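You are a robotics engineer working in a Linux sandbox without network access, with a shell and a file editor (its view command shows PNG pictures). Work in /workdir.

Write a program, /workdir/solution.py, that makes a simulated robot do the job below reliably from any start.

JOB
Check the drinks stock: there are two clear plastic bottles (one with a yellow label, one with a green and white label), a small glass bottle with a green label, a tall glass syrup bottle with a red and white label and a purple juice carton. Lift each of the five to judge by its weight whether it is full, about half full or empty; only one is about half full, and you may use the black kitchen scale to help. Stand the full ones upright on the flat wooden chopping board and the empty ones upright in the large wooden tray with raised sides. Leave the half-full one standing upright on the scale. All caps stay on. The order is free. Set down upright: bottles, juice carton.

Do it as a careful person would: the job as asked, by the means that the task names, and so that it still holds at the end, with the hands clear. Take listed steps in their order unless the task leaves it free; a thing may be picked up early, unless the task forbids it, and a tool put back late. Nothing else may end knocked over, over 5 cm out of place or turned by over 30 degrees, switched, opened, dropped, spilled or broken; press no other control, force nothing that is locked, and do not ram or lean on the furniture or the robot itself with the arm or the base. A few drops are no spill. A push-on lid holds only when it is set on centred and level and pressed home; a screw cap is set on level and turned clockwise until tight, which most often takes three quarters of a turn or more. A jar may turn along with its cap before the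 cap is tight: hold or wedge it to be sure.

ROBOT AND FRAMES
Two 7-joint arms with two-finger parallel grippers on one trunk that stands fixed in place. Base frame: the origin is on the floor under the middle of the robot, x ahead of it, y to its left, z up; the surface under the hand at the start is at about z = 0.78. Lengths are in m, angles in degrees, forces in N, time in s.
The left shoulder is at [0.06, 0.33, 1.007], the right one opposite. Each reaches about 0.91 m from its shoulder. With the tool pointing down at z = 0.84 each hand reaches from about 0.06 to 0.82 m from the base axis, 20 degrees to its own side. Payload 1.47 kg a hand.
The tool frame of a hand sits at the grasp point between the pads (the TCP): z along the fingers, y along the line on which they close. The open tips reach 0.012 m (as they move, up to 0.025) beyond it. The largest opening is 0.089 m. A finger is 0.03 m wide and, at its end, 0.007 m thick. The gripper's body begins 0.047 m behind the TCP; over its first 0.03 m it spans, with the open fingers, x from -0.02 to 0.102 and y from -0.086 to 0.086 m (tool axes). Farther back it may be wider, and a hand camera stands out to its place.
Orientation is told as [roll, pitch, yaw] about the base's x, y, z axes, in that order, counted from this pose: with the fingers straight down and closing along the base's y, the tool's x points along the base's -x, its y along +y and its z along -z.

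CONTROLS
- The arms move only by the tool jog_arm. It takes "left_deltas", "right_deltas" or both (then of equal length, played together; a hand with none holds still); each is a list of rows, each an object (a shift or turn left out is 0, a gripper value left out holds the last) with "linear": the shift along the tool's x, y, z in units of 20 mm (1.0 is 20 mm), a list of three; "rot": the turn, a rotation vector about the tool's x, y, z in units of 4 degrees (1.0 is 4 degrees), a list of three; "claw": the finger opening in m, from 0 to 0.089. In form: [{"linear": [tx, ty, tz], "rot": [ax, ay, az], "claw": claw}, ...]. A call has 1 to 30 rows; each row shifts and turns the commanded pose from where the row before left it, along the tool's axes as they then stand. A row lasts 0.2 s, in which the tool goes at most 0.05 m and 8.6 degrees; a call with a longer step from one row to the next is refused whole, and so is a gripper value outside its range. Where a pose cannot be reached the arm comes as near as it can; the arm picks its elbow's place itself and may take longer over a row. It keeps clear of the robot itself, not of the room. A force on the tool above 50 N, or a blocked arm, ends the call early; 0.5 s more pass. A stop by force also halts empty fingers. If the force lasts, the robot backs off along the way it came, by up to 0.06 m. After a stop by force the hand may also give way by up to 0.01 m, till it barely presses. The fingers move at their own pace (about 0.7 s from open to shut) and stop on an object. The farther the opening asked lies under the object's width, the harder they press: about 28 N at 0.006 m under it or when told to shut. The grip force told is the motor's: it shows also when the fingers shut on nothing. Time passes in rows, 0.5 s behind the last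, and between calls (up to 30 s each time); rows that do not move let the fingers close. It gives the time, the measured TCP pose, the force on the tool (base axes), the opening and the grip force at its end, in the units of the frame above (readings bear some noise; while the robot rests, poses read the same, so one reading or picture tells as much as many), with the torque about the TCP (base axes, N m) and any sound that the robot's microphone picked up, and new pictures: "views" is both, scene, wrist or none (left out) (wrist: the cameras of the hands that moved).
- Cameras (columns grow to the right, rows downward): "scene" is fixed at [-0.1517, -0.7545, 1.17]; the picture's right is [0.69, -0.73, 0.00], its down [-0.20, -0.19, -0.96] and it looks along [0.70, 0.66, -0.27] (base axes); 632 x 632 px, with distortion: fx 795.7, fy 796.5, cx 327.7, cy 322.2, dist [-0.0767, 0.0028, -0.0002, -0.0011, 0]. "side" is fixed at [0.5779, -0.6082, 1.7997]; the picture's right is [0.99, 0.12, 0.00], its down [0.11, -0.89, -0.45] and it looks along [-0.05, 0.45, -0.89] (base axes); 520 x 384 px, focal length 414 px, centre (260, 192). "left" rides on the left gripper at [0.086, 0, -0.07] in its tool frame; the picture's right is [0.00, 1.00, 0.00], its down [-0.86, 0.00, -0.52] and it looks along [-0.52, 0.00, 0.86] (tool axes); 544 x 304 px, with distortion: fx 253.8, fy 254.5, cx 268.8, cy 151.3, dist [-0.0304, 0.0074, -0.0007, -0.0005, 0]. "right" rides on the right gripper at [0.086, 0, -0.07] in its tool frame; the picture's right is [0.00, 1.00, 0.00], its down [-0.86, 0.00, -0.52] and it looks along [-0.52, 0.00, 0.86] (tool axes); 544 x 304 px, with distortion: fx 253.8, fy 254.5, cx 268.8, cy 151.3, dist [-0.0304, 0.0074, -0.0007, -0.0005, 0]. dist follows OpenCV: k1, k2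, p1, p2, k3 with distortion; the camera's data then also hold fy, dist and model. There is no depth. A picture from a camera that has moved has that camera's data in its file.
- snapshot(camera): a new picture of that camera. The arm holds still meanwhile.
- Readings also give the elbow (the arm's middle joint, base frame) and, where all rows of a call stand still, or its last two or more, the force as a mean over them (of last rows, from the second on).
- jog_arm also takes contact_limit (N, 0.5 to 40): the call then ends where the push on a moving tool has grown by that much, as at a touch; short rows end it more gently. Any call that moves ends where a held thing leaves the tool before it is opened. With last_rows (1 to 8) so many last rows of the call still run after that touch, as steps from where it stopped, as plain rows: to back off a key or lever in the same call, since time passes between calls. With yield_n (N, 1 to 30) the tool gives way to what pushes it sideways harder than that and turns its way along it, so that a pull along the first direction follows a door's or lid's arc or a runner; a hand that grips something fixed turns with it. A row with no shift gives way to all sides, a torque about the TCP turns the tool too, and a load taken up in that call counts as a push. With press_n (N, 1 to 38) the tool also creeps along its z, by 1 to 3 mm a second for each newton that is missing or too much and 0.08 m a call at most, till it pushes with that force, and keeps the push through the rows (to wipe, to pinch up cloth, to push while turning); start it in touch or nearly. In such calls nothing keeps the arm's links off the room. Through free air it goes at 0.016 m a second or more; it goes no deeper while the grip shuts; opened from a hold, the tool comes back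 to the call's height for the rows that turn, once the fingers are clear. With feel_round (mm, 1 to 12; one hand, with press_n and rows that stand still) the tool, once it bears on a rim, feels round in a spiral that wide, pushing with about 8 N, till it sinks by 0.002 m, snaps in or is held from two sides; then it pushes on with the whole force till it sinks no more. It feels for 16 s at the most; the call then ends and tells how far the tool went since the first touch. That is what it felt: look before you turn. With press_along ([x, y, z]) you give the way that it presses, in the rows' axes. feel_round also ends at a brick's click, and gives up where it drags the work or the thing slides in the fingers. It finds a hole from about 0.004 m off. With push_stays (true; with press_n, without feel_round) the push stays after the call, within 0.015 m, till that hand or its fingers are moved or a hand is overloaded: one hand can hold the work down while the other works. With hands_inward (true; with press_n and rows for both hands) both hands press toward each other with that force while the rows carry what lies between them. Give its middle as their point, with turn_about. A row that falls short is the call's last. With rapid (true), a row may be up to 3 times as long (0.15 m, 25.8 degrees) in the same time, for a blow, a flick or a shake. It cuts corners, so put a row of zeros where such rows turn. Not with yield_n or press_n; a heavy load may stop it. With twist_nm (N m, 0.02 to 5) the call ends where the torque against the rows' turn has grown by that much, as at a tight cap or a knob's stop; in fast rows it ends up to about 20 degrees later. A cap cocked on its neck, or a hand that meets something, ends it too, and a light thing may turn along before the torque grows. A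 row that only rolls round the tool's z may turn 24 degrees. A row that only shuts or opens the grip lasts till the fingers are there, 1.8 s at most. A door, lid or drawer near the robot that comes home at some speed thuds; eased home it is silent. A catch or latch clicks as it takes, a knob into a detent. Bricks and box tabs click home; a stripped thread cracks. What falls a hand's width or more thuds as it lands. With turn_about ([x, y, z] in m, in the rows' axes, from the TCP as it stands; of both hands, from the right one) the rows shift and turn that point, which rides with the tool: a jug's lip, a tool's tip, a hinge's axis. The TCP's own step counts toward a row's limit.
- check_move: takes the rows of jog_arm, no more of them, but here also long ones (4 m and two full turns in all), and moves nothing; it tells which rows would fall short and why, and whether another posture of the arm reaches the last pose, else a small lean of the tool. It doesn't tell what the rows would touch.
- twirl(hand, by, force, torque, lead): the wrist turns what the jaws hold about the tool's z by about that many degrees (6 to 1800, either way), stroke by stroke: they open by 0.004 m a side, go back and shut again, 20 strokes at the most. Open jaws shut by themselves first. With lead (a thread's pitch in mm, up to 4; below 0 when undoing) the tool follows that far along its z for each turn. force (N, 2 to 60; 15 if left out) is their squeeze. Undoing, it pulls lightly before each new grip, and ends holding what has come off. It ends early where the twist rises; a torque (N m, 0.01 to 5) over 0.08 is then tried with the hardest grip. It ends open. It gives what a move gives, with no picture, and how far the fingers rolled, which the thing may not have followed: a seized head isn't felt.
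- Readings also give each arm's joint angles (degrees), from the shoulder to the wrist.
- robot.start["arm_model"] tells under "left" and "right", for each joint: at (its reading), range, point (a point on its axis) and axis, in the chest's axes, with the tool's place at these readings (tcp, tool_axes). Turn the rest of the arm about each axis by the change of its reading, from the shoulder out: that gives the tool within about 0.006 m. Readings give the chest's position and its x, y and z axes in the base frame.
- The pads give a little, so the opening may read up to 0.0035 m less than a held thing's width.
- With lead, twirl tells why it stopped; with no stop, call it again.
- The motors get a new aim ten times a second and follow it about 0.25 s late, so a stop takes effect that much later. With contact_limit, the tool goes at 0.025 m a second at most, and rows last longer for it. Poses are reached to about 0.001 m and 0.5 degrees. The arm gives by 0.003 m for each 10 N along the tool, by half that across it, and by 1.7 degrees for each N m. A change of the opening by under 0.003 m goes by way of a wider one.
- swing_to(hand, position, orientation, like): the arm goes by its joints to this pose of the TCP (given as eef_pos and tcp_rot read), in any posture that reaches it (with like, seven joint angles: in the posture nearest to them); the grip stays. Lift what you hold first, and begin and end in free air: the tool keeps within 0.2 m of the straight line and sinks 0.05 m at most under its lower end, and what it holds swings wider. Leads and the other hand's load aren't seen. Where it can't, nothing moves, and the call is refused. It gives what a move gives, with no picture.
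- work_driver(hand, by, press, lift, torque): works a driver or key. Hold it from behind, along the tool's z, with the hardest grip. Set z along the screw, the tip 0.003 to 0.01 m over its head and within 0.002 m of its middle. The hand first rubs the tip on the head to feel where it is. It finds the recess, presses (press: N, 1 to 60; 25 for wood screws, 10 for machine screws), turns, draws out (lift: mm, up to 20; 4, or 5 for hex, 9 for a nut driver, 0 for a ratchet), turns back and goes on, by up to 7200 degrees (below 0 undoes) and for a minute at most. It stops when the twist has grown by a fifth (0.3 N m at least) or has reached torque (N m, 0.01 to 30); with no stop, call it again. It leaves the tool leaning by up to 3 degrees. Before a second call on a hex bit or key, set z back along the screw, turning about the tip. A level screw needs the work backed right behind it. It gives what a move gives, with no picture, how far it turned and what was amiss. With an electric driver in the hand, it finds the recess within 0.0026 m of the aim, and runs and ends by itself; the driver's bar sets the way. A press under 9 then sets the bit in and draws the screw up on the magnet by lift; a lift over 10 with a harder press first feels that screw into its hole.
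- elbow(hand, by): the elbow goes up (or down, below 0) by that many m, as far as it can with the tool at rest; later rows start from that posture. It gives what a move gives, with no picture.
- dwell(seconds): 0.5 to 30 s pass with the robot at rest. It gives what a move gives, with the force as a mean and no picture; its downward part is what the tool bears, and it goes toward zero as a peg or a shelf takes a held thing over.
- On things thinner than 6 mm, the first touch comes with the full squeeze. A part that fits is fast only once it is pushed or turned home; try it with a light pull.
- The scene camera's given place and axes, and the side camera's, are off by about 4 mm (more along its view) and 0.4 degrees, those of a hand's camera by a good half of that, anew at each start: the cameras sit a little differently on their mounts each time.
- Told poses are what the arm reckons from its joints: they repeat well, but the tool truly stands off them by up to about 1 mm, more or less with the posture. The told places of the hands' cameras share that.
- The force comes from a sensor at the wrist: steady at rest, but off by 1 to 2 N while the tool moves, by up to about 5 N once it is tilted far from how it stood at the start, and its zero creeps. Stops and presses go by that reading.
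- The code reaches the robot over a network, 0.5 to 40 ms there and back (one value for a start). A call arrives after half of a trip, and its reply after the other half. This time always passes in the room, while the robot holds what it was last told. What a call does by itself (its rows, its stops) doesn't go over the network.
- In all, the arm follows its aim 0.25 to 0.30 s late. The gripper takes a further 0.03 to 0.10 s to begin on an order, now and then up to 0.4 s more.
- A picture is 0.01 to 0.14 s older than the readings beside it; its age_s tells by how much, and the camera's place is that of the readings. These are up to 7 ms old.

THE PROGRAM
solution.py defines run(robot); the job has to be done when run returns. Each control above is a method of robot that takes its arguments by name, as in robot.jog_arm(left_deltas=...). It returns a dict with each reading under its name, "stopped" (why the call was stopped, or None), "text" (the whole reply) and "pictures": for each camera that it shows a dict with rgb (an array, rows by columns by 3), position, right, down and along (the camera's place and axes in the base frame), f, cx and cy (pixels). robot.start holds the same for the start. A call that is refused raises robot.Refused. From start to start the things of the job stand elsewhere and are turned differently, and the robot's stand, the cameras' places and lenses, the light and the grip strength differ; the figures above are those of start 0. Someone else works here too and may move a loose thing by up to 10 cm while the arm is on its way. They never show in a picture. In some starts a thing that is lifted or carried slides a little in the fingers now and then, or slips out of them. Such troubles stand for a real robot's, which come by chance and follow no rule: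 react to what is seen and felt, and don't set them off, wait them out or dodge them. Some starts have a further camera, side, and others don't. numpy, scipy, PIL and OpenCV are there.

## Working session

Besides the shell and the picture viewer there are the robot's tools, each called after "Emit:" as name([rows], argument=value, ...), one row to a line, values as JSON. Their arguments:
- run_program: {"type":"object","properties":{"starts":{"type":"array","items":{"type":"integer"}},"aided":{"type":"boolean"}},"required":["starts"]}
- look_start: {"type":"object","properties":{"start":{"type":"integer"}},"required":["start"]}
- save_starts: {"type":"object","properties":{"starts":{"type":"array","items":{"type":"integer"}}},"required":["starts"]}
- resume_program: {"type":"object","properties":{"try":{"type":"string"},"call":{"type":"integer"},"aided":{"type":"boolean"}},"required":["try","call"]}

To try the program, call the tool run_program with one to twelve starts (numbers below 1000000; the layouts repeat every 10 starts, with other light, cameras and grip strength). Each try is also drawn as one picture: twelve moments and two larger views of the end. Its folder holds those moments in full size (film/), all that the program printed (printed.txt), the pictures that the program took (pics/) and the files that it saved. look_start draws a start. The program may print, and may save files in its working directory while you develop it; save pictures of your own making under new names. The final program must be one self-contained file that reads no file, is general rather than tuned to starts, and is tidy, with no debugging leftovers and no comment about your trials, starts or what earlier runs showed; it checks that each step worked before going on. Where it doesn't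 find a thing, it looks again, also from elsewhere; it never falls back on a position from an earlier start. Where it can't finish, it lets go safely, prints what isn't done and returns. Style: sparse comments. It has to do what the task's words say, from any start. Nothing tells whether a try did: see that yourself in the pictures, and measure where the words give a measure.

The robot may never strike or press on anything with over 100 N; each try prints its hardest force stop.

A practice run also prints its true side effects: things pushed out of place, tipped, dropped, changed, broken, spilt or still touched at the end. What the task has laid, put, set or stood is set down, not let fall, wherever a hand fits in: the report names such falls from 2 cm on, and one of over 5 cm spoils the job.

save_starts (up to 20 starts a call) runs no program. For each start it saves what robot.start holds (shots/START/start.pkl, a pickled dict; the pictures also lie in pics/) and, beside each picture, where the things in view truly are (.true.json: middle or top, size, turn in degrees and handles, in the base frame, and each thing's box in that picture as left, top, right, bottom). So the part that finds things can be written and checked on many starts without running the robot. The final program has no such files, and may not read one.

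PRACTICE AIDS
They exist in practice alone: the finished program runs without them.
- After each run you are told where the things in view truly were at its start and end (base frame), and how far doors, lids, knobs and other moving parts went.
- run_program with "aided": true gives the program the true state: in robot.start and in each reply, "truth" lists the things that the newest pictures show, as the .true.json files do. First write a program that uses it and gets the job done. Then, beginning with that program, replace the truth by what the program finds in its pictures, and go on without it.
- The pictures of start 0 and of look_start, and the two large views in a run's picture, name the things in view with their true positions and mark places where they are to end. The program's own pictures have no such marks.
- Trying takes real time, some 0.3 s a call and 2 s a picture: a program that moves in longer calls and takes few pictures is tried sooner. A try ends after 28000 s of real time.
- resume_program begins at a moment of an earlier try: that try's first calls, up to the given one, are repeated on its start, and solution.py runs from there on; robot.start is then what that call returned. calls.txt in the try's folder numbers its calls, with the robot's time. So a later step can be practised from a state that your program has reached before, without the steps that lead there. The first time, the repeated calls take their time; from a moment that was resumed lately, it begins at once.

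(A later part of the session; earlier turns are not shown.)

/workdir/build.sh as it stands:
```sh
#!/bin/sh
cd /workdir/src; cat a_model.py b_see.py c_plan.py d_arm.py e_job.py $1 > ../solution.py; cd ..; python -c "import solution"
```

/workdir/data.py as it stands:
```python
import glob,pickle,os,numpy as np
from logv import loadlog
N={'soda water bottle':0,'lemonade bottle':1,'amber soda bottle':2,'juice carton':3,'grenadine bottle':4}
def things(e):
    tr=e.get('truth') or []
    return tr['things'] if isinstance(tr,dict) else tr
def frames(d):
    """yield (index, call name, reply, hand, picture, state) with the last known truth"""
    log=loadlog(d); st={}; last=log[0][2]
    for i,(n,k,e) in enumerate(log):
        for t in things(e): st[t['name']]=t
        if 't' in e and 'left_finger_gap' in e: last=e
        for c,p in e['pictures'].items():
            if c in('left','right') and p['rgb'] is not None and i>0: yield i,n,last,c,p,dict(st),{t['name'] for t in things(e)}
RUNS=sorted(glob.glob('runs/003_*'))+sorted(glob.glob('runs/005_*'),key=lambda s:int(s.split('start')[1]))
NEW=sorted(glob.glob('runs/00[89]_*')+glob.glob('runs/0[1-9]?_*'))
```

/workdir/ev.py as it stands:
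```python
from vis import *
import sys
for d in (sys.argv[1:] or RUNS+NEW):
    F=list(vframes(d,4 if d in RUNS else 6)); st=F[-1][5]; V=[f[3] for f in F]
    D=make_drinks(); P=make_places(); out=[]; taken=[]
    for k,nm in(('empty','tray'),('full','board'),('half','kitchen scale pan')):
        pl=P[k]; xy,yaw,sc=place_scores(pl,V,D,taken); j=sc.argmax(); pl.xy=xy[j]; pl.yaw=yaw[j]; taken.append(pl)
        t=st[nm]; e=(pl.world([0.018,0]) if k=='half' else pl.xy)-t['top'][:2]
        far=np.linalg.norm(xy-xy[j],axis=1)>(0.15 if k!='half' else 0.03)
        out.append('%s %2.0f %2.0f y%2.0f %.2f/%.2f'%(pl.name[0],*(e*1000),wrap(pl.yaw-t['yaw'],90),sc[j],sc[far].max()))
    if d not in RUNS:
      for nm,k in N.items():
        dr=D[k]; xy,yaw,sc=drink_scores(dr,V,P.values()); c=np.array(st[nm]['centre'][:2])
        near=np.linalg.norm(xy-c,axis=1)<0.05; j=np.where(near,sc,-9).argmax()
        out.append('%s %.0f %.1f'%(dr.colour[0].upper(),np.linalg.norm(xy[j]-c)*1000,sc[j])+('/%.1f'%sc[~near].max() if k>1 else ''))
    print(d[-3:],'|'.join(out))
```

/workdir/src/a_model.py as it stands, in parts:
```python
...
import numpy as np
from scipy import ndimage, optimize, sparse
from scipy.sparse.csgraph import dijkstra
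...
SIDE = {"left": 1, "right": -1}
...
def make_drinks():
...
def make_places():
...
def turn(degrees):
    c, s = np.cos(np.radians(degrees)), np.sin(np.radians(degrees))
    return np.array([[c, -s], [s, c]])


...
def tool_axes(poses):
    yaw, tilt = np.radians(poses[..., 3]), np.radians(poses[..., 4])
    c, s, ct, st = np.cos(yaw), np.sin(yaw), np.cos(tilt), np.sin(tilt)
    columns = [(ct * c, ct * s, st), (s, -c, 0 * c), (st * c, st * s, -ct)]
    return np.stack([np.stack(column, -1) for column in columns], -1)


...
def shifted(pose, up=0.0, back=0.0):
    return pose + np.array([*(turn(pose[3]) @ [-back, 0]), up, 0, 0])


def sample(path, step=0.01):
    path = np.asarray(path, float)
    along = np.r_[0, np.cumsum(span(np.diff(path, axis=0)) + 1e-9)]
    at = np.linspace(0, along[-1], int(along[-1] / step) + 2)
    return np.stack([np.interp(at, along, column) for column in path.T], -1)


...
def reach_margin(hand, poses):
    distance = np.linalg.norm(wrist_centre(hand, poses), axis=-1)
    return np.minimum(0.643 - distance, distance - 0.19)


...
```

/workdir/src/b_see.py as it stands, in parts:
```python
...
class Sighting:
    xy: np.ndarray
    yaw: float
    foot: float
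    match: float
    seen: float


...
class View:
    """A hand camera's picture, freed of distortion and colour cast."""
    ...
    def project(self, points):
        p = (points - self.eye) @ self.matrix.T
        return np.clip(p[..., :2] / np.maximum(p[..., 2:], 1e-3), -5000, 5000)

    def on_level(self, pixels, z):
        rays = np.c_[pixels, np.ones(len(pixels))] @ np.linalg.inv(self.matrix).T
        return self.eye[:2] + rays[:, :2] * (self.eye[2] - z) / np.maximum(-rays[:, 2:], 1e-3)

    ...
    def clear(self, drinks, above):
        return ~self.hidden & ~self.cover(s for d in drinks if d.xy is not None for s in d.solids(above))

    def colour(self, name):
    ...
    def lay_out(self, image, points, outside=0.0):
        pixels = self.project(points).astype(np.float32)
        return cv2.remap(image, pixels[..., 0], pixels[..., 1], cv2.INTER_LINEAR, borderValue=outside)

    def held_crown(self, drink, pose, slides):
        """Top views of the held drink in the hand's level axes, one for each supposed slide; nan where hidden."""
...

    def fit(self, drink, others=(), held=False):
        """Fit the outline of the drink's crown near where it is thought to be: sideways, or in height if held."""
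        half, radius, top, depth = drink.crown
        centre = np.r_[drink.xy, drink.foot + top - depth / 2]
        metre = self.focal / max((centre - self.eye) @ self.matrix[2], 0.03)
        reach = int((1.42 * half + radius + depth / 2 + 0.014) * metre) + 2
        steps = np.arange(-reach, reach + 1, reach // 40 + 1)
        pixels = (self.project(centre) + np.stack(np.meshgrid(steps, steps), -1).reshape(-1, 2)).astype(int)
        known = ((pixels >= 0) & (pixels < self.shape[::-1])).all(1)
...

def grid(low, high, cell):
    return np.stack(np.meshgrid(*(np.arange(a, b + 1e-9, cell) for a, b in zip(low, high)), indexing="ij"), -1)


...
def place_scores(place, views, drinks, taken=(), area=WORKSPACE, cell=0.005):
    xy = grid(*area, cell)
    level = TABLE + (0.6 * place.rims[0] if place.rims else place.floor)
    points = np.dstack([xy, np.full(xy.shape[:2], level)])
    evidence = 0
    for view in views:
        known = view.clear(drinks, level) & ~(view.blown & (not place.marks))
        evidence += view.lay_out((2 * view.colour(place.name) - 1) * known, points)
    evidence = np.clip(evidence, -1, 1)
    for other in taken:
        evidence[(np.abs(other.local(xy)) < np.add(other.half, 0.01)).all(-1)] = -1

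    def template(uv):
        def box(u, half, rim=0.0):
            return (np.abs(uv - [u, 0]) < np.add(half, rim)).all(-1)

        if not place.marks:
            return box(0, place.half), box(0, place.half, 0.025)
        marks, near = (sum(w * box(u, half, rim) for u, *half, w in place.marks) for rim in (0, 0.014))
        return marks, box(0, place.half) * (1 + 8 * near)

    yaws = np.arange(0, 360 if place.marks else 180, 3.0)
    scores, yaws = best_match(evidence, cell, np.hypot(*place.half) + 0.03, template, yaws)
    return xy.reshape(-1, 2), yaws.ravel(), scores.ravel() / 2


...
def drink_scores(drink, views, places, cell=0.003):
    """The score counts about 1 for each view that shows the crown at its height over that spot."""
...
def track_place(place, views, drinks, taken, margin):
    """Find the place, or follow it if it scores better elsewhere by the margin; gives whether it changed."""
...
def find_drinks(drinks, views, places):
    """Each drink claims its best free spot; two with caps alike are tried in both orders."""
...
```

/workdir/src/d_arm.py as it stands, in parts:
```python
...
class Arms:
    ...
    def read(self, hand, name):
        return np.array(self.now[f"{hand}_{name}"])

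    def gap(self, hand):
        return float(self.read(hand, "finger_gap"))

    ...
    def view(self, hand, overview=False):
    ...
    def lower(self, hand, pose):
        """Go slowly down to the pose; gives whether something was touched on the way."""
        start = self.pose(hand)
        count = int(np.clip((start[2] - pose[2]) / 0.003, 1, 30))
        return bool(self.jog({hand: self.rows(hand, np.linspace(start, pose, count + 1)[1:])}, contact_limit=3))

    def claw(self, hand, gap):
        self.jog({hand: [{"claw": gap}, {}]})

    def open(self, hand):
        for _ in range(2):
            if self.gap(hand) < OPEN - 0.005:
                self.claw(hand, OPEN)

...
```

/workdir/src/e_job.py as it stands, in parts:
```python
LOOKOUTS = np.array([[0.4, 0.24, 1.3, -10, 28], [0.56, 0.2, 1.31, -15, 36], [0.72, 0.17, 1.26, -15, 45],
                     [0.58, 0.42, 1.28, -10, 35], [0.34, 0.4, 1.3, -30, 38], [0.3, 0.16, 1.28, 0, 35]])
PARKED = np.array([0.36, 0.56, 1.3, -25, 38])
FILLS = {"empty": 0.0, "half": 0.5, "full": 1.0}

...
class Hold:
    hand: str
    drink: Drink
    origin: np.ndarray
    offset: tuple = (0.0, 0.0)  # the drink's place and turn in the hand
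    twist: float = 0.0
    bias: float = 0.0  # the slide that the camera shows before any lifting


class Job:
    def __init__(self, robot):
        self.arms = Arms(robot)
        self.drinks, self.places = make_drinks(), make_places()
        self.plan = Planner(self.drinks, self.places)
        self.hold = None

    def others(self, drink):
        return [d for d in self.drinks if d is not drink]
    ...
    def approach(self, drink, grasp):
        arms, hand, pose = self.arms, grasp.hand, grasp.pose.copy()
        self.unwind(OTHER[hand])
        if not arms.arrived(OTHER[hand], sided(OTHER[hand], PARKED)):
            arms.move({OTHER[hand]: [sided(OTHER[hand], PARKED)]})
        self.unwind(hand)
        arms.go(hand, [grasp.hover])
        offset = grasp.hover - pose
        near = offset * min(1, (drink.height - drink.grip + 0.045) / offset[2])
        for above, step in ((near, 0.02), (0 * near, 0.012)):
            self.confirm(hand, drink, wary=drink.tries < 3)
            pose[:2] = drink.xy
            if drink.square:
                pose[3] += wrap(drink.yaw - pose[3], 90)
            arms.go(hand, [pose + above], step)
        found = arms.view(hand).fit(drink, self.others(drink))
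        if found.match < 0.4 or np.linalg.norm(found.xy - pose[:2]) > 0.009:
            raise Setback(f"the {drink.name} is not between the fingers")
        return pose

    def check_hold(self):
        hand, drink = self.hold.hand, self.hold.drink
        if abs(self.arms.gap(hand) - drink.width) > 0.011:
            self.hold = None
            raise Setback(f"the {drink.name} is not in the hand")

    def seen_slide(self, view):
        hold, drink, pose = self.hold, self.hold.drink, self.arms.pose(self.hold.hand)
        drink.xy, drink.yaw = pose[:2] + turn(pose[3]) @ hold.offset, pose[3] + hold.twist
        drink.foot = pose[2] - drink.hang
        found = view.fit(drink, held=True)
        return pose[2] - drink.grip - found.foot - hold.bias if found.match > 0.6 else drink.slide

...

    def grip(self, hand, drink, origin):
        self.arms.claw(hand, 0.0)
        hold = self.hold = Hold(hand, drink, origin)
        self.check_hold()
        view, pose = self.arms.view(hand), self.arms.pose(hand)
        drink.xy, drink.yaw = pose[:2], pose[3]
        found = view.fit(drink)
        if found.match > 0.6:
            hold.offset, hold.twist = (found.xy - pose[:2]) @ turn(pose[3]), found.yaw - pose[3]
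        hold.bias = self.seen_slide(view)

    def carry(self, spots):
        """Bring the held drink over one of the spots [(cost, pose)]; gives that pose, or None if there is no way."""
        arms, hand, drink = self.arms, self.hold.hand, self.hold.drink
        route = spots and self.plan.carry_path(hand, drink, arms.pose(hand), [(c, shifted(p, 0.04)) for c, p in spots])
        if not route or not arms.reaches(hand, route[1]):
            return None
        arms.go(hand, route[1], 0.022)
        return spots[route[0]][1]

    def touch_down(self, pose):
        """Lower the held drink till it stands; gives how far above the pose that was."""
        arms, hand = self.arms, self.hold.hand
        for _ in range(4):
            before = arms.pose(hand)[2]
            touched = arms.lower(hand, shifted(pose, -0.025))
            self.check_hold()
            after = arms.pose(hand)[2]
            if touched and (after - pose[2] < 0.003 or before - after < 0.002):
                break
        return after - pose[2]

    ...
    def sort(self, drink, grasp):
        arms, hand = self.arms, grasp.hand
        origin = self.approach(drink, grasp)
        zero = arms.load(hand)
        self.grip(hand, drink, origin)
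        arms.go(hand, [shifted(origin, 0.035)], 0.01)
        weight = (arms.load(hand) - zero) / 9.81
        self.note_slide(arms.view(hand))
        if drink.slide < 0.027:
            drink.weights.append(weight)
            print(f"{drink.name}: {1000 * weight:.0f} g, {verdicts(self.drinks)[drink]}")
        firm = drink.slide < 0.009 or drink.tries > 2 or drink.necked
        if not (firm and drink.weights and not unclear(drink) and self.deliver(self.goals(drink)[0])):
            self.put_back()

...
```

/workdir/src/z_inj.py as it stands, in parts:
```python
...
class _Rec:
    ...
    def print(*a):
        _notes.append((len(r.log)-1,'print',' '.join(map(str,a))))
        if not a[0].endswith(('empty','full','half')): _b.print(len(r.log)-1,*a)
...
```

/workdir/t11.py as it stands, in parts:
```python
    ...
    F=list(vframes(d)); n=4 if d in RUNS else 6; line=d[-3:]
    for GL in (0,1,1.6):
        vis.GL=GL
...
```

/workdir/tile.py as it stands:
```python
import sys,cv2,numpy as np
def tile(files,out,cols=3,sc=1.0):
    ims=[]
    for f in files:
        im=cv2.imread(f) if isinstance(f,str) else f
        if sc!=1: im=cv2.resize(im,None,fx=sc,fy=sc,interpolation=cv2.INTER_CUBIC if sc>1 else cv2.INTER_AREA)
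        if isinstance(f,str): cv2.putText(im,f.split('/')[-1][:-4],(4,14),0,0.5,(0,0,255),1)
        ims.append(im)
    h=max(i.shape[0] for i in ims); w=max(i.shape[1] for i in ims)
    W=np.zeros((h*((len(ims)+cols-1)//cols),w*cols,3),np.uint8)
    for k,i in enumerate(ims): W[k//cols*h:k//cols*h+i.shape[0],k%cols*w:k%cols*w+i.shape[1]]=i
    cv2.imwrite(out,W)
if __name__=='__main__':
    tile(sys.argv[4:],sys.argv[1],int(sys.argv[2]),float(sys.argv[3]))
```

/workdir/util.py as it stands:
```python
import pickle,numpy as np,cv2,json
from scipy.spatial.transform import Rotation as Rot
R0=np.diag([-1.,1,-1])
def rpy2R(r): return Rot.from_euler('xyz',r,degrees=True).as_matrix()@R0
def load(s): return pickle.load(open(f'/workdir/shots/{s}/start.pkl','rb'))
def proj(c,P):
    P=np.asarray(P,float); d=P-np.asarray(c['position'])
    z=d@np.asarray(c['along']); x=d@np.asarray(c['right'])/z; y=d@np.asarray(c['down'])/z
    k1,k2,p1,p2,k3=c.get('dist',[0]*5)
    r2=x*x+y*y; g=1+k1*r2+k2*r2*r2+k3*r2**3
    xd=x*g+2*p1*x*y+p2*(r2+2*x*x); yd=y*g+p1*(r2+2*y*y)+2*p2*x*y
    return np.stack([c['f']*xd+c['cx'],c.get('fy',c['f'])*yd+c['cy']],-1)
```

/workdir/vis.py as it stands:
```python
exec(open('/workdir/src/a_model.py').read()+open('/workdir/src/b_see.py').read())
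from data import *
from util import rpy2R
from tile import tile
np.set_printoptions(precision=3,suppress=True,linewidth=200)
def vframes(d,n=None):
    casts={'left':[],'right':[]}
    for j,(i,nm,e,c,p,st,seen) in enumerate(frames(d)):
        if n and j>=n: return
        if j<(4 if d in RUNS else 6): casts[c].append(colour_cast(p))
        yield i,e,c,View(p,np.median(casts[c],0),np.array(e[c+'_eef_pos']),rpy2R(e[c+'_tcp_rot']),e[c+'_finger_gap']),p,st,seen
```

```bash
cd /workdir && python - <<'E'
s=open('src/b_see.py').read()
a=s.index("    def fit(self, drink"); b=s.index("def grid(")
s=s[:a]+'''    def fit(self, drink, others):
        """Fit the outline of the drink's crown near where it is thought to stand."""
        half, radius, top, depth = drink.crown
        centre = np.r_[drink.xy, drink.foot + top - depth / 2]
        metre = self.focal / max((centre - self.eye) @ self.matrix[2], 0.03)
        reach = int((1.42 * half + radius + depth / 2 + 0.014) * metre) + 2
        steps = np.arange(-reach, reach + 1, reach // 40 + 1)
        pixels = (self.project(centre) + np.stack(np.meshgrid(steps, steps), -1).reshape(-1, 2)).astype(int)
        known = ((pixels >= 0) & (pixels < self.shape[::-1])).all(1)
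        known[known] = (self.clear(others, centre[2]) & ~self.blown)[pixels[known, 1], pixels[known, 0]]
        shown = self.colour(drink.colour)[pixels[known, 1], pixels[known, 0]]
        layers = np.array([self.on_level(pixels, drink.foot + top - z) for z in np.linspace(0, depth, 4)]) - drink.xy

        def outline(p):
            uv = np.abs((layers - p[:2]) @ turn(drink.yaw + 1000 * p[2])) - half
            gaps = np.linalg.norm(np.maximum(uv, 0), axis=-1) + np.minimum(uv.max(-1), 0) - radius
            return np.clip(0.5 - gaps.min(0) / (2 / metre + 0.001), 0, 1)

        p, free = np.zeros(3), np.eye(3)[:3 if drink.square else 2]
        if shown.sum() > 5:
            p = optimize.least_squares(lambda q: outline(q @ free)[known] - shown, np.zeros(len(free)),
                                       x_scale=0.002, xtol=1e-3, ftol=1e-3, max_nfev=40).x @ free
        model = outline(p)
        match = np.minimum(model[known], shown).sum() / (np.maximum(model[known], shown).sum() + 1e-6)
        return Sighting(drink.xy + p[:2], drink.yaw + 1000 * p[2], match, model[known].sum() / (model.sum() + 1e-6))


'''+s[b:]
s=s.replace('''    yaw: float
    foot: float
    match: float
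    seen: float
''','''    yaw: float
    match: float  # overlap of the fitted outline and the coloured patch
    seen: float  # share of the outline that is in plain view
''')
s=s.replace("from scipy import ndimage, optimize","from scipy import optimize")
open('src/b_see.py','w').write(s)
s=open('src/a_model.py').read()
s=s.replace("from scipy import ndimage, optimize","from scipy import optimize")
open('src/a_model.py','w').write(s)

s=open('src/e_job.py').read()
a=s.index("    offset: tuple = (0.0, 0.0)"); b=s.index("class Job:")
s=s[:a]+"    crown: np.ndarray = None  # how it looked in the fingers before lifting\n\n\n"+s[b:]
a=s.index("    def seen_slide(self, view):"); b=s.index("    def carry(self, spots):")
s=s[:a]+'''    def grip(self, hand, drink, origin):
        self.arms.claw(hand, 0.0)
        self.hold = Hold(hand, drink, origin)
        self.check_hold()
        self.hold.crown = self.arms.view(hand).held_crown(drink, self.arms.pose(hand), [0.0])

    def note_slide(self, view):
        self.check_hold()
        drink, pose, slides = self.hold.drink, self.arms.pose(self.hold.hand), np.arange(0, 0.036, 0.001)
        errors = np.nanmean(np.abs(view.held_crown(drink, pose, slides) - self.hold.crown), axis=(1, 2))
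        if errors.min() < 0.25:
            drink.slide = slides[errors.argmin()]
        drink.xy, drink.yaw, drink.foot = pose[:2], pose[3], pose[2] - drink.hang

'''+s[b:]
s=s.replace("arms.lower(hand, shifted(pose, -0.025))","arms.lower(hand, shifted(pose, -0.022 - self.hold.drink.slide))")
s=s.replace('''        if found.match < 0.4 or np.linalg.norm(found.xy - pose[:2]) > 0.009:
''','''        if found.match < 0.4 or np.linalg.norm(found.xy - pose[:2]) > 0.009:
            self.plan.shunned.append((drink, hand, pose[4]))
''')
s=s.replace("if drink.slide < 0.027:","if drink.slide < 0.029:")
open('src/e_job.py','w').write(s)
E
sed -i 's/for GL in (0,1,1.6):/for GL in (1,):/' t11.py
cat > t12.py <<'E'
from vis import *
import sys
# fit quality for all drinks near the hand
runs=RUNS+[d for d in NEW if d.split('/')[1][:3] in('008','010')][1:]
R={k:[] for k in range(5)}
for d in runs:
    for i,e,c,v,p,st,seen in list(vframes(d))[4 if d in RUNS else 6:]:
        if e[c+'_gripper_force']>5: continue
        D=make_drinks()
        for nm,k in N.items(): D[k].xy=np.array(st[nm]['centre'][:2]); D[k].yaw=st[nm]['yaw']; D[k].foot=st[nm]['centre'][2]-(D[k].height-0.004)/2
        for k in range(5):
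            f=v.fit(D[k],[x for x in D if x is not D[k]])
            near=np.linalg.norm(np.array(e[c+'_eef_pos'][:2])-D[k].xy)<0.09 and e[c+'_eef_pos'][2]<1.2
            R[k].append((near,f.seen,f.match,np.linalg.norm(f.xy-D[k].xy)))
            if f.seen>0.9 and f.match<0.3 or near and f.match<0.55: print(d,i,k,near,'%.2f %.2f'%(f.seen,f.match))
for k,r in R.items():
    r=np.array(r); n=r[r[:,0]>0]; ok=n[(n[:,1]>0.6)&(n[:,2]>0.55)]
    print(k,len(n),len(ok),'match',np.percentile(n[:,2],[0,5,50]).round(2),'seen',np.percentile(n[:,1],[0,5,50]).round(2),'err',(1000*np.percentile(ok[:,3],[50,95,100])).round(1))
E
python t12.py; python ev.py | cut -c1-170
```

```text
0 84 84 match [0.75 0.81 0.89] seen [0.97 1.   1.  ] err [1.6 3.6 4.5]
1 84 84 match [0.79 0.83 0.9 ] seen [0.92 1.   1.  ] err [2.2 4.3 4.9]
2 92 90 match [0.79 0.84 0.9 ] seen [0.31 1.   1.  ] err [2.2 4.9 6.5]
3 84 84 match [0.83 0.86 0.91] seen [0.65 0.68 1.  ] err [1.7 4.1 5.1]
4 84 84 match [0.66 0.7  0.86] seen [0.9  0.95 1.  ] err [2.2 4.1 4.4]
rt0 t  0  5 y 0 0.80/0.42|b  1 -1 y 0 0.91/0.33|s  0  0 y 0 0.90/0.60
rt1 t 10  0 y 0 0.73/0.44|b -1  1 y-2 0.85/0.40|s  0  0 y 0 0.92/0.63
rt2 t  2  3 y 0 0.77/0.39|b  4  2 y 1 0.78/0.38|s  0  0 y 0 0.90/0.61
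rt3 t -1 -5 y-1 0.76/0.38|b  1 -2 y-1 0.92/0.30|s  0  0 y 0 0.92/0.61
rt4 t  7 -8 y 0 0.71/0.38|b -1 -5 y-1 0.94/0.40|s  0  0 y 0 0.88/0.60
rt5 t  0  5 y 0 0.81/0.44|b  2  2 y 1 0.82/0.46|s  5  5 y 0 0.85/0.60
rt6 t  5  0 y 0 0.75/0.41|b  5  0 y 0 0.91/0.44|s  0  0 y 0 0.88/0.63
rt7 t 10  0 y 0 0.67/0.38|b  4  0 y-1 0.75/0.31|s  0  0 y 0 0.94/0.61
rt8 t  2 -1 y 0 0.74/0.42|b  5  0 y 0 0.86/0.29|s  0  5 y 0 0.91/0.60
rt9 t  0  0 y-3 0.71/0.39|b  6  1 y 0 0.90/0.36|s  5  0 y 0 0.85/0.64
t10 t  0  0 y 0 0.76/0.43|b  1  4 y-3 0.74/0.35|s  0  0 y 0 0.90/0.59
t11 t  5  0 y 0 0.71/0.39|b -1 -4 y-2 0.89/0.40|s  0  0 y 0 0.93/0.59
t12 t -3 -2 y 0 0.78/0.43|b  4 -3 y 1 0.77/0.35|s  0  0 y 0 0.94/0.60
t20 t 10 10 y 0 0.74/0.42|b  6  4 y 0 0.69/0.29|s  5  5 y 0 0.88/0.66|Y 5 3.3|Y 5 3.8|G 6 3.2/0.1|P 8 3.6/0.7|R 4 1.9/0.8
t21 t  0  5 y 0 0.85/0.44|b -1  1 y-2 0.89/0.31|s  0  5 y 0 0.93/0.65|Y 7 3.1|Y 4 3.7|G 4 2.6/0.4|P 6 2.5/0.5|R 3 1.6/0.6
t22 t -3  3 y 0 0.79/0.40|b -1  2 y 1 0.70/0.46|s  0  0 y 0 0.89/0.62|Y 2 2.4|Y 1 4.1|G 1 4.5/0.2|P 3 3.2/0.4|R 3 1.6/0.7
t20 t  5 10 y 0 0.75/0.42|b  6  4 y 0 0.70/0.29|s  0  5 y 0 0.92/0.65|Y 5 3.3|Y 5 3.7|G 5 3.3/0.1|P 7 3.5/0.7|R 4 1.9/0.8
t23 t  4 -5 y-1 0.73/0.38|b  1  3 y-1 0.93/0.29|s  0  5 y 0 0.79/0.62|Y 2 3.2|Y 1 3.7|G 2 2.3/0.1|P 4 3.4/0.4|R 4 1.5/0.6
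t24 t  2 -3 y 0 0.77/0.41|b -1  0 y-1 0.90/0.36|s  0  5 y 0 0.89/0.66|Y 3 3.2|Y 4 3.2|G 1 3.3/0.1|P 1 3.3/0.6|R 1 1.5/0.7
t25 t  0  0 y 0 0.80/0.43|b  2  2 y 1 0.92/0.44|s  0  5 y 0 0.91/0.60|Y 4 3.0|Y 0 3.3|G 1 2.1/0.1|P 3 3.5/0.4|R 1 2.8/0.7
t26 t  0  5 y 0 0.79/0.44|b  5  5 y 0 0.82/0.41|s  0  5 y 0 0.89/0.61|Y 3 2.6|Y 3 4.2|G 4 2.9/0.1|P 2 3.2/0.4|R 6 1.9/0.6
t27 t 10  5 y 0 0.75/0.42|b  4  0 y-1 0.81/0.35|s  0  0 y 0 0.89/0.61|Y 6 2.8|Y 4 3.4|G 2 3.5/0.1|P 3 2.6/0.4|R 1 2.1/0.7
t28 t  2 -1 y 0 0.74/0.41|b  5  0 y 0 0.89/0.34|s  0  0 y 0 0.95/0.65|Y 1 3.4|Y 1 4.0|G 1 3.2/0.0|P 1 3.5/0.5|R 1 2.3/0.7
t29 t  0  0 y 0 0.78/0.45|b  1  1 y 0 0.84/0.32|s  0  5 y 0 0.74/0.66|Y 5 2.2|Y 4 3.3|G 2 4.4/0.1|P 2 3.2/0.5|R 5 3.2/0.6
t31 t  5  0 y 0 0.81/0.45|b  4  1 y-2 0.85/0.32|s  0  5 y 0 0.89/0.64|Y 3 3.3|Y 4 3.7|G 1 2.5/0.2|P 1 2.4/0.4|R 4 1.5/0.6
rt6 t  0  5 y 0 0.79/0.42|b  5  0 y 0 0.90/0.41|s  0  0 y 0 0.92/0.62|Y 4 2.8|Y 1 3.7|G 2 3.1/0.1|P 4 3.1/0.3|R 4 1.9/0.6Traceback (most recent call last):
  File "/workdir/ev.py", line 8, in <module>
    t=st[nm]; e=(pl.world([0.018,0]) if k=='half' else pl.xy)-t['top'][:2]
      ~~^^^^
KeyError: 'tray'
```

```bash
cd /workdir && cat > ev2.py <<'E'
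from vis import *
import sys
# margins of the first survey, without truth
for d in (sys.argv[1:] or [d for d in NEW if d.split('/')[1][:3]>='012']):
    V=[f[3] for f in vframes(d,6)]; D=make_drinks(); P=make_places(); out=[]; taken=[]
    for k in('empty','full','half'):
        pl=P[k]; xy,yaw,sc=place_scores(pl,V,D,taken); j=sc.argmax(); pl.xy=xy[j]; pl.yaw=yaw[j]; taken.append(pl)
        far=np.linalg.norm(xy-xy[j],axis=1)>(0.15 if k!='half' else 0.03)
        out.append('%s %.2f/%.2f'%(pl.name[0],sc[j],sc[far].max()))
    find_drinks(D,V,P.values())
    for dr in D:
        xy,yaw,sc=drink_scores(dr,V,P.values())
        if dr.xy is None: out.append('MISSING %s %.1f'%(dr.colour,sc.max())); continue
        near=np.linalg.norm(xy-dr.xy,axis=1)<0.05; far=np.all([np.linalg.norm(xy-o.xy,axis=1)>0.05 for o in D if o.xy is not None],0)
        out.append('%s %.1f/%.1f'%(dr.colour[0].upper(),sc[near].max(),sc[far].max()))
    print(d[-3:],' | '.join(out))
E
python ev2.py
cat > t13.py <<'E'
from vis import *
import sys
rows=[]
for d in sys.argv[1:]:
    F=list(vframes(d,6)); V=[f[3] for f in F]; st=F[-1][5]; c=np.array(st['kitchen scale pan']['top'][:2])-[0.018,0]
    xy=grid(c-0.14,c+0.14,0.0015); pts=np.dstack([xy,np.full(xy.shape[:2],0.798)]); a=[];b=[]; tot=0
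    for v in V:
        a.append(v.lay_out(cv2.cvtColor(v.hsv,cv2.COLOR_HSV2BGR),pts)[::-1,::-1]); ev=v.lay_out((2*v.colour('scale')-1)*v.clear([],0.8),pts)[::-1,::-1]; tot=tot+ev
    a.append(np.dstack([127+127*np.clip(tot,-1,1)]*3)); rows.append(np.hstack(a))
cv2.imwrite('/tmp/o.png',np.vstack(rows))
E
python t13.py runs/011_start29 runs/010_start23 runs/011_start28
```

```text
t30 t 0.79/0.43 | b 0.71/0.40 | s 0.90/0.61 | Y 3.1/0.2 | Y 3.9/0.2 | G 3.4/0.1 | P 3.6/0.4 | R 2.0/0.7
t32 t 0.76/0.42 | b 0.81/0.31 | s 0.94/0.61 | Y 2.4/0.2 | Y 3.9/0.2 | G 4.4/0.3 | P 3.2/0.3 | R 1.5/0.6
t33 t 0.73/0.46 | b 0.94/0.45 | s 0.88/0.61 | Y 3.2/0.2 | Y 3.5/0.2 | G 1.8/0.1 | P 3.3/0.3 | R 1.5/0.8
t34 t 0.73/0.46 | b 0.91/0.45 | s 0.92/0.65 | Y 2.5/0.4 | Y 3.3/0.4 | G 3.4/0.1 | P 3.4/0.4 | R 1.5/0.6
t35 t 0.80/0.43 | b 0.87/0.27 | s 0.85/0.62 | Y 3.3/0.4 | Y 3.2/0.3 | G 1.6/0.1 | P 3.4/0.4 | R 2.5/0.7
t36 t 0.73/0.42 | b 0.91/0.28 | s 0.90/0.65 | Y 2.7/0.3 | Y 3.9/0.3 | G 3.0/0.1 | P 3.3/0.3 | R 1.9/0.6
t37 t 0.79/0.44 | b 0.90/0.39 | s 0.85/0.61 | Y 2.7/0.2 | Y 3.4/0.2 | G 3.1/0.1 | P 2.5/0.6 | R 1.9/0.8
t38 t 0.74/0.42 | b 0.78/0.37 | s 0.91/0.62 | Y 3.4/0.7 | Y 4.1/0.6 | G 2.2/0.1 | P 3.5/0.5 | R 2.3/0.8
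t39 t 0.73/0.42 | b 0.76/0.32 | s 0.87/0.62 | Y 2.1/0.7 | Y 3.4/0.5 | G 4.4/0.1 | P 3.3/0.6 | R 3.2/0.7
t41 t 0.84/0.43 | b 0.91/0.42 | s 0.83/0.61 | Y 2.4/0.2 | Y 3.6/0.2 | G 1.5/0.0 | P 2.2/0.4 | R 1.5/0.6[ WARN:0@1.920] global loadsave.cpp:1063 imwrite_ Unsupported depth image for selected encoder is fallbacked to CV_8U.
```

View /tmp/o.png

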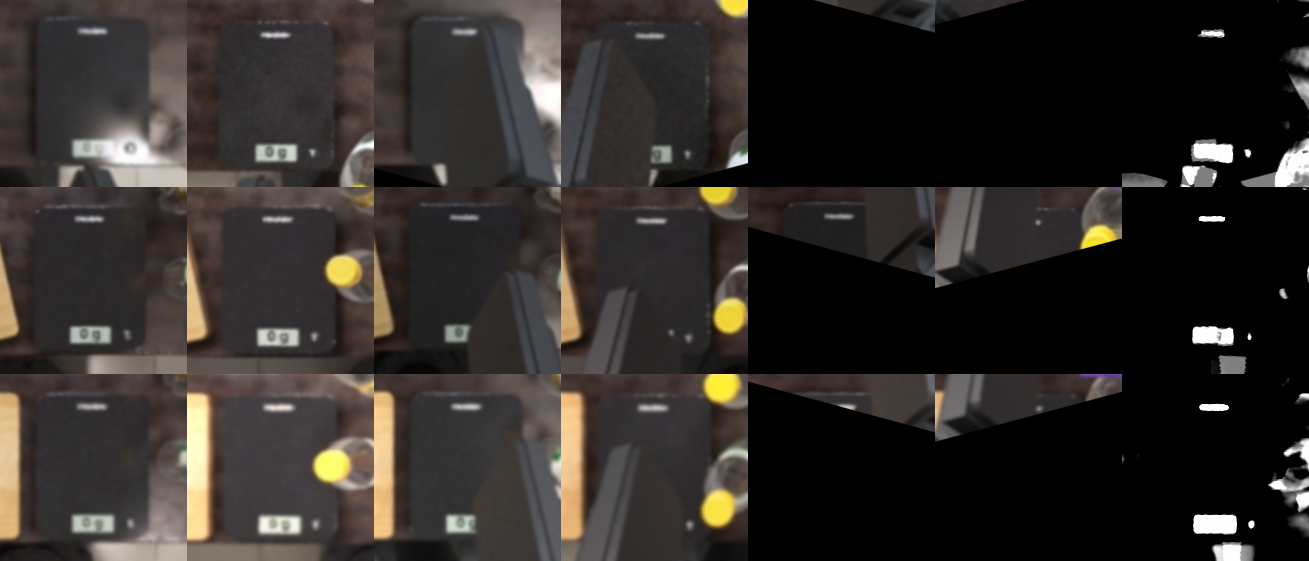

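```bash
cd /workdir && cat > t14.py <<'E'
import vis
from vis import *
import sys
old=View.colour
def col(self,name):
    m=old(self,name)
    return cv2.dilate(m,K) if name=='scale' and K is not None else m
View.colour=col
res={0:[],1:[],2:[]}
for d in RUNS+NEW:
    V=[f[3] for f in vframes(d,4 if d in RUNS else 6)]; D=make_drinks(); P=make_places(); taken=[]
    for k in('empty','full'): track_place(P[k],V,D,taken,0); taken.append(P[k])
    for j,K in enumerate((None,np.array([[0,1,0],[1,1,1],[0,1,0]],np.uint8),np.ones((3,3),np.uint8))):
        xy,yaw,sc=place_scores(P['half'],V,D,taken); b=sc.argmax(); far=np.linalg.norm(xy-xy[b],axis=1)>0.03
        res[j].append((sc[b],sc[far].max()))
for j,r in res.items(): r=np.array(r); print(j,np.sort(r[:,0])[:6].round(2),np.median(r[:,0]).round(2),np.sort(r[:,1])[-4:].round(2))
E
python t14.py
cat > t15.py <<'E'
from vis import *
exec(open('src/c_plan.py').read()); exec(open('src/e_job.py').read().split('FILLS')[0])
def view_at(hand,pose):
    po=pose*[1,SIDE[hand],1,SIDE[hand],1]; A=tool_axes(po)
    pic=dict(position=po[:3]+A@[0.086,0,-0.07],right=A@[0,1,0],down=A@[-0.857,0,-0.515],along=A@[-0.515,0,0.857],f=254,cx=269,cy=151,rgb=np.zeros((304,544,3),np.uint8))
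    return View(pic,np.ones(3),po[:3],A,0.089)
def cover(poses,z):
    xy=grid((0.25,-0.4),(1.0,0.4),0.05); pts=np.dstack([xy,np.full(xy.shape[:2],z)]); t=0
    for p in poses:
        for h in SIDE:
            v=view_at(h,np.array(p,float)); t=t+v.lay_out(cv2.erode((~v.hidden).astype(np.float32),np.ones((13,13)),borderValue=0),pts)
    return np.round(t).astype(int)[::-1,::-1]
if __name__=='__main__':
    for z in (1.07,0.945):
        a,b=cover(LOOKOUTS[:3],z),cover(LOOKOUTS,z)
        for x,r,q in zip(np.arange(1,0.2,-0.05),a,b): print('%.2f'%x,''.join('%x'%k for k in r),' ',''.join('%x'%k for k in q))
E
python t15.py
```

```text
0 [0.74 0.79 0.83 0.85 0.85 0.85] 0.9 [0.65 0.66 0.66 0.66]
1 [0.81 0.84 0.84 0.85 0.85 0.85] 0.88 [0.64 0.64 0.65 0.65]
2 [0.82 0.83 0.83 0.83 0.83 0.84] 0.86 [0.63 0.64 0.64 0.65]
1.00 11111110001111111   11111110001111111
0.95 11111122222111111   11111122222111111
0.90 11122222222222111   11122222222222111
0.85 22222222222222222   22222222222222222
0.80 22223332223332222   33323332223332333
0.75 21122344444322112   32233455455433223
0.70 11123443234432111   22234554235543222
0.65 11112343234321111   32223453235432223
0.60 21222222223222212   43433332224343434
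0.55 11222344444322211   33343454445434333
0.50 11222343434322211   44445775656754444
0.45 11222233233222211   34444666466644443
0.40 01111133233111110   23333467676433332
0.35 01111122222111110   23333455655433332
0.30 01111101211111110   23233434344433232
0.25 01111101010111110   22123432023432122
1.00 22222222222222222   22222222222222222
0.95 33322222222222333   33322222222222333
0.90 33333332223333333   43333332223333334
0.85 23333334443333332   34444444444444443
0.80 11344444444444321   22455566666555432
0.75 12444444444444421   33555556665555533
0.70 22344443234444422   44555555455555644
0.65 22455553235555432   44677665456677654
0.60 12335555455553321   45779989898997754
0.55 12345544444554321   45789988888998754
0.50 12244444244444321   45677889898877754
0.45 22234442224444222   55667897879877655
0.40 11234442224443211   44668887878886644
0.35 11113432223431111   33346877677874433
0.30 11113221212231111   33346665656664433
0.25 11112211011221111   22335544244553322
```

```bash
cd /workdir && python - <<'E'
from t15 import *
L=[[0.4,0.24,1.3,-10,28],[0.56,0.2,1.31,-15,36],[0.72,0.17,1.26,-15,45],[0.68,0.2,1.33,-5,58],[0.7,0.38,1.29,-15,50],[0.52,0.42,1.3,-10,38],[0.34,0.4,1.3,-30,38],[0.3,0.16,1.28,0,35]]
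L=np.array(L,float)
print(reach_margin('left',L).round(3), [round(float(reach_margin('left',sample([a,b])).min()),3) for a,b in zip(L,L[1:])])
for z in (1.07,0.945):
    a,b,c=cover(L[:3],z),cover(L[:4],z),cover(L,z)
    for x,r,q,w in zip(np.arange(1,0.2,-0.05),a,b,c): print('%.2f'%x,*[''.join('%x'%k for k in u) for u in(r,q,w)])
E
```

```text
[0.138 0.09  0.057 0.095 0.075 0.124 0.167 0.184] [0.09, 0.057, 0.057, 0.075, 0.075, 0.124, 0.167]
1.00 11111110001111111 23333332223333332 34444443234444443
0.95 11111122222111111 22333344444333322 33444566666544433
0.90 11122222222222111 22244444444444322 33355566666555433
0.85 22222222222222222 33344444444444333 44455556665555444
0.80 22223332223332222 32335554445553323 43446666666664434
0.75 21122344444322112 21234565456543212 43456776667765434
0.70 11123443234432111 11234663236643211 33445885358854433
0.65 11112343234321111 11113463236531111 43324685258742334
0.60 21222222223222212 21222222223222212 43433343235343434
0.55 11222344444322211 11222344444322211 33443455445434433
0.50 11222343434322211 11222343434322211 44545775657754544
0.45 11222233233222211 11222233233222211 44445676467654444
0.40 01111133233111110 01111133233111110 34333577677533343
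0.35 01111122222111110 01111122222111110 23333455655433332
0.30 01111101211111110 01111101211111110 23233434344433232
0.25 01111101010111110 01111101010111110 22123432023432122
1.00 22222222222222222 44444444444444444 55666666666666655
0.95 33322222222222333 55544444444444555 66666666666666766
0.90 33333332223333333 55555554445555555 66677776667777666
0.85 23333334443333332 25555556665555552 47778778887787774
0.80 11344444444444321 13566665656666541 357889a9a9a998763
0.75 12444444444444421 13666655455666631 45888999899a88854
0.70 22344443234444422 23466554245566632 56787698689678965
0.65 22455553235555432 22577664246677532 558a978868979a865
0.60 12335555455553321 12335555455553321 4588998bab9998854
0.55 12345544444554321 12345544444554321 45789989a98998754
0.50 12244444244444321 12244444244444321 4568888a8a8888754
0.45 22234442224444222 22234442224444222 55667998889977655
0.40 11234442224443211 11234442224443211 44668897879886644
0.35 11113432223431111 11113432223431111 44446877877874544
0.30 11113221212231111 11113221212231111 33346665856664433
0.25 11112211011221111 11112211011221111 22335544244553322
```

```bash
cd /workdir && python - <<'E'
s=open('src/b_see.py').read()
s=s.replace('''        known = view.clear(drinks, level) & ~(view.blown & (not place.marks))
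        evidence += view.lay_out((2 * view.colour(place.name) - 1) * known, points)
''','''        shown, known = view.colour(place.name), view.clear(drinks, level)
        if place.marks:
            shown = cv2.dilate(shown, np.ones((3, 3)))
        else:
            known &= ~view.blown
        evidence += view.lay_out((2 * shown - 1) * known, points)
''')
open('src/b_see.py','w').write(s)
s=open('src/e_job.py').read()
a=s.index("LOOKOUTS = "); b=s.index("PARKED = ")
s=s[:a]+'''LOOKOUTS = np.array([[0.4, 0.24, 1.3, -10, 28], [0.56, 0.2, 1.31, -15, 36], [0.72, 0.17, 1.26, -15, 45],
                     [0.68, 0.2, 1.33, -5, 58], [0.7, 0.38, 1.29, -15, 50], [0.52, 0.42, 1.3, -10, 38],
                     [0.34, 0.4, 1.3, -30, 38], [0.3, 0.16, 1.28, 0, 35]])
'''+s[b:]
open('src/e_job.py','w').write(s)
E
cat src/z_dev.py > src/z_inj.py; cat >> src/z_inj.py <<'E'

_go=Arms.go; _load=Arms.load; _missing=Job.missing; _n={'lift':0,'miss':0,'fake':0}
def _g(self,hand,path,step=0.03,**k):
    if step==0.01:
        _n['lift']+=1
        if _n['lift'] in (1,4,7):
            g=self.gap(hand); _go(self,hand,[shifted(path[-1],-0.012)],step); print('INJECT slip')
            self.claw(hand,g+0.006); self.claw(hand,0.0)
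    _go(self,hand,path,step,**k)
Arms.go=_g
_mis=misfits
def misfits(drink):
    if 'small' in drink.name and not _n['fake']: _n['fake']=1; drink.weights[0]=0.26; print('INJECT weight')
    return _mis(drink)
def _m(self):
    _n['miss']+=1
    return ['x'] if _n['miss']<6 else _missing(self)
Job.missing=_m
E
./build.sh z_inj.py
```

```text
(no output)
```

Emit:
run_program(starts=[42,43,44,51], aided=true)

```text
start 42: the program ran to its end; ended at 454 s after 299 calls; force stops 0; side effects: none; picture: runs/013_start42/film.png
truly, at the start (base frame, m): soda water bottle middle [0.42, -0.06, 0.886], turned -90.0 degrees; tray top [0.528, -0.303, 0.789], turned -177.0 degrees; lemonade bottle middle [0.585, -0.055, 0.896], turned 175.0 degrees; amber soda bottle middle [0.566, 0.212, 0.862], turned 75.0 degrees; board top [0.471, 0.398, 0.796], turned -1.0 degrees; juice carton middle [0.735, -0.039, 0.896], turned 63.0 degrees; grenadine bottle middle [0.841, 0.035, 0.929], turned -22.0 degrees; kitchen scale pan top [0.488, 0.08, 0.798], turned -90.0 degrees; lid middle [0.42, -0.06, 0.99], turned -90.0 degrees; lid middle [0.585, -0.055, 1.008], turned 175.0 degrees; kitchen scale middle [0.47, 0.08, 0.789], turned -90.0 degrees; kitchen scale tare button middle [0.384, 0.025, 0.799], slid to -0.0 (shut 0.0, open 0.002); wooden board middle [0.471, 0.398, 0.788], turned -1.0 degrees; wooden tray middle [0.528, -0.303, 0.811], turned -177.0 degrees; lid middle [0.735, -0.039, 1.011], turned 63.0 degrees; lid middle [0.841, 0.035, 1.071], turned -22.0 degrees
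truly, at the end (base frame, m): soda water bottle middle [0.605, -0.342, 0.895], turned -129.0 degrees; tray top [0.528, -0.303, 0.789], turned -177.0 degrees; lemonade bottle middle [0.453, -0.267, 0.905], turned 155.0 degrees; amber soda bottle middle [0.407, 0.397, 0.878], turned 77.0 degrees; board top [0.471, 0.398, 0.796], turned -1.0 degrees; juice carton middle [0.539, 0.403, 0.912], turned 98.0 degrees; grenadine bottle middle [0.494, 0.08, 0.947], turned -30.0 degrees; kitchen scale pan top [0.488, 0.08, 0.798], turned -90.0 degrees; lid middle [0.539, 0.403, 1.027], turned 98.0 degrees; lid middle [0.453, -0.267, 1.017], turned 155.0 degrees; lid middle [0.605, -0.342, 0.999], turned -129.0 degrees
truly, parts that move: kitchen scale tare button slides from 0 (shut) to 2 (open) mm: -0 at the start, -0 to -0 on the way, -0 at the end; right table drawer slides from 0 (shut) to 320 (open) mm: 0 at the start, 0 to 0 on the way, 0 at the end; left table drawer slides from 0 (shut) to 320 (open) mm: 0 at the start, 0 to 0 on the way, 0 at the end
40 INJECT slip
83 INJECT weight
103 INJECT slip
165 INJECT slip
178 Setback: the syrup bottle is not where it was
299 All five drinks stand where they belong.

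start 43: the program ran to its end; ended at 330 s after 210 calls; force stops 0; side effects: none; picture: runs/013_start43/film.png
truly, at the start (base frame, m): soda water bottle middle [0.47, -0.119, 0.886], turned -92.0 degrees; tray top [0.576, -0.365, 0.789], turned 7.0 degrees; lemonade bottle middle [0.6, -0.11, 0.896], turned -90.0 degrees; amber soda bottle middle [0.687, -0.009, 0.862], turned 98.0 degrees; board top [0.459, 0.297, 0.796], turned 103.0 degrees; juice carton middle [0.692, -0.115, 0.896], turned -14.0 degrees; grenadine bottle middle [0.842, -0.046, 0.929], turned 69.0 degrees; kitchen scale pan top [0.488, 0.03, 0.798], turned -90.0 degrees; lid middle [0.47, -0.119, 0.99], turned -92.0 degrees; lid middle [0.6, -0.11, 1.008], turned -90.0 degrees; kitchen scale tare button middle [0.384, -0.025, 0.799], slid to -0.0 (shut 0.0, open 0.002); kitchen scale middle [0.47, 0.03, 0.789], turned -90.0 degrees; wooden board middle [0.459, 0.297, 0.788], turned 103.0 degrees; lid middle [0.692, -0.115, 1.011], turned -14.0 degrees; wooden tray middle [0.576, -0.365, 0.811], turned 7.0 degrees
truly, at the end (base frame, m): soda water bottle middle [0.495, -0.335, 0.895], turned -120.0 degrees; tray top [0.576, -0.365, 0.789], turned 7.0 degrees; lemonade bottle middle [0.643, -0.321, 0.905], turned -96.0 degrees; amber soda bottle middle [0.449, 0.221, 0.878], turned 142.0 degrees; board top [0.459, 0.297, 0.796], turned 103.0 degrees; juice carton middle [0.445, 0.357, 0.912], turned 62.0 degrees; grenadine bottle middle [0.489, 0.03, 0.947], turned 89.0 degrees; kitchen scale pan top [0.488, 0.03, 0.798], turned -90.0 degrees; lid middle [0.445, 0.357, 1.027], turned 62.0 degrees; lid middle [0.495, -0.335, 0.999], turned -120.0 degrees
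truly, parts that move: kitchen scale tare button slides from 0 (shut) to 2 (open) mm: -0 at the start, -0 to -0 on the way, -0 at the end; right table drawer slides from 0 (shut) to 320 (open) mm: 0 at the start, 0 to 0 on the way, 0 at the end
40 INJECT slip
103 INJECT slip
108 INJECT weight
163 INJECT slip
210 All five drinks stand where they belong.

start 44: the program ran to its end; ended at 312 s after 207 calls; force stops 0; side effects: none; picture: runs/013_start44/film.png
truly, at the start (base frame, m): soda water bottle middle [0.443, -0.175, 0.886], turned -9.0 degrees; tray top [0.553, -0.387, 0.789], turned 0.0 degrees; lemonade bottle middle [0.54, -0.161, 0.896], turned 68.0 degrees; amber soda bottle middle [0.738, -0.05, 0.862], turned 113.0 degrees; board top [0.456, 0.255, 0.796], turned -80.0 degrees; juice carton middle [0.756, -0.16, 0.896], turned -33.0 degrees; grenadine bottle middle [0.863, -0.116, 0.929], turned 169.0 degrees; kitchen scale pan top [0.488, -0.02, 0.798], turned -90.0 degrees; lid middle [0.443, -0.175, 0.99], turned -9.0 degrees; lid middle [0.54, -0.161, 1.008], turned 68.0 degrees; kitchen scale tare button middle [0.384, -0.075, 0.799], slid to -0.0 (shut 0.0, open 0.002); kitchen scale middle [0.47, -0.02, 0.789], turned -90.0 degrees; wooden board middle [0.456, 0.255, 0.788], turned -80.0 degrees; lid middle [0.756, -0.16, 1.011], turned -33.0 degrees
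truly, at the end (base frame, m): soda water bottle middle [0.633, -0.426, 0.895], turned -39.0 degrees; tray top [0.553, -0.387, 0.789], turned 0.0 degrees; lemonade bottle middle [0.48, -0.345, 0.905], turned 31.0 degrees; amber soda bottle middle [0.464, 0.191, 0.878], turned 134.0 degrees; board top [0.456, 0.255, 0.796], turned -80.0 degrees; juice carton middle [0.447, 0.318, 0.912], turned -31.0 degrees; grenadine bottle middle [0.486, -0.018, 0.947], turned -170.0 degrees; kitchen scale pan top [0.488, -0.02, 0.798], turned -90.0 degrees; lid middle [0.48, -0.345, 1.017], turned 31.0 degrees; lid middle [0.447, 0.318, 1.027], turned -31.0 degrees; lid middle [0.633, -0.426, 0.999], turned -39.0 degrees; ribbed glass middle [0.45, 0.97, 1.388], turned -90.0 degrees
truly, parts that move: kitchen scale tare button slides from 0 (shut) to 2 (open) mm: -0 at the start, -0 to -0 on the way, -0 at the end
40 INJECT slip
103 INJECT slip
108 INJECT weight
162 INJECT slip
207 All five drinks stand where they belong.

start 51: the program ran to its end; ended at 383 s after 261 calls; force stops 0; side effects: none; picture: runs/013_start51/film.png
truly, at the start (base frame, m): soda water bottle middle [0.484, -0.112, 0.886], turned 56.0 degrees; tray top [0.595, -0.33, 0.789], turned 0.0 degrees; lemonade bottle middle [0.6, -0.11, 0.896], turned -90.0 degrees; amber soda bottle middle [0.684, -0.014, 0.862], turned 84.0 degrees; board top [0.476, 0.309, 0.796], turned 95.0 degrees; juice carton middle [0.842, -0.002, 0.896], turned 98.0 degrees; grenadine bottle middle [0.851, -0.106, 0.929], turned -75.0 degrees; kitchen scale pan top [0.488, 0.03, 0.798], turned -90.0 degrees; lid middle [0.484, -0.112, 0.99], turned 56.0 degrees; lid middle [0.6, -0.11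, 1.008], turned -90.0 degrees; kitchen scale tare button middle [0.384, -0.025, 0.799], slid to -0.0 (shut 0.0, open 0.002); wooden tray middle [0.595, -0.33, 0.811], turned 0.0 degrees; kitchen scale middle [0.47, 0.03, 0.789], turned -90.0 degrees
truly, at the end (base frame, m): soda water bottle middle [0.675, -0.365, 0.895], turned 23.0 degrees; tray top [0.595, -0.33, 0.789], turned 0.0 degrees; lemonade bottle middle [0.525, -0.284, 0.905], turned -104.0 degrees; amber soda bottle middle [0.489, 0.247, 0.878], turned 114.0 degrees; board top [0.476, 0.309, 0.796], turned 95.0 degrees; juice carton middle [0.474, 0.38, 0.912], turned 151.0 degrees; grenadine bottle middle [0.491, 0.033, 0.947], turned -103.0 degrees; kitchen scale pan top [0.488, 0.03, 0.798], turned -90.0 degrees; lid middle [0.474, 0.38, 1.027], turned 151.0 degrees; lid middle [0.525, -0.284, 1.017], turned -104.0 degrees
truly, parts that move: kitchen scale tare button slides from 0 (shut) to 2 (open) mm: -0 at the start, -0 to -0 on the way, -0 at the end; right table drawer slides from 0 (shut) to 320 (open) mm: 0 at the start, 0 to 0 on the way, 0 at the end
40 INJECT slip
84 INJECT weight
103 INJECT slip
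165 INJECT slip
261 All five drinks stand where they belong.
```

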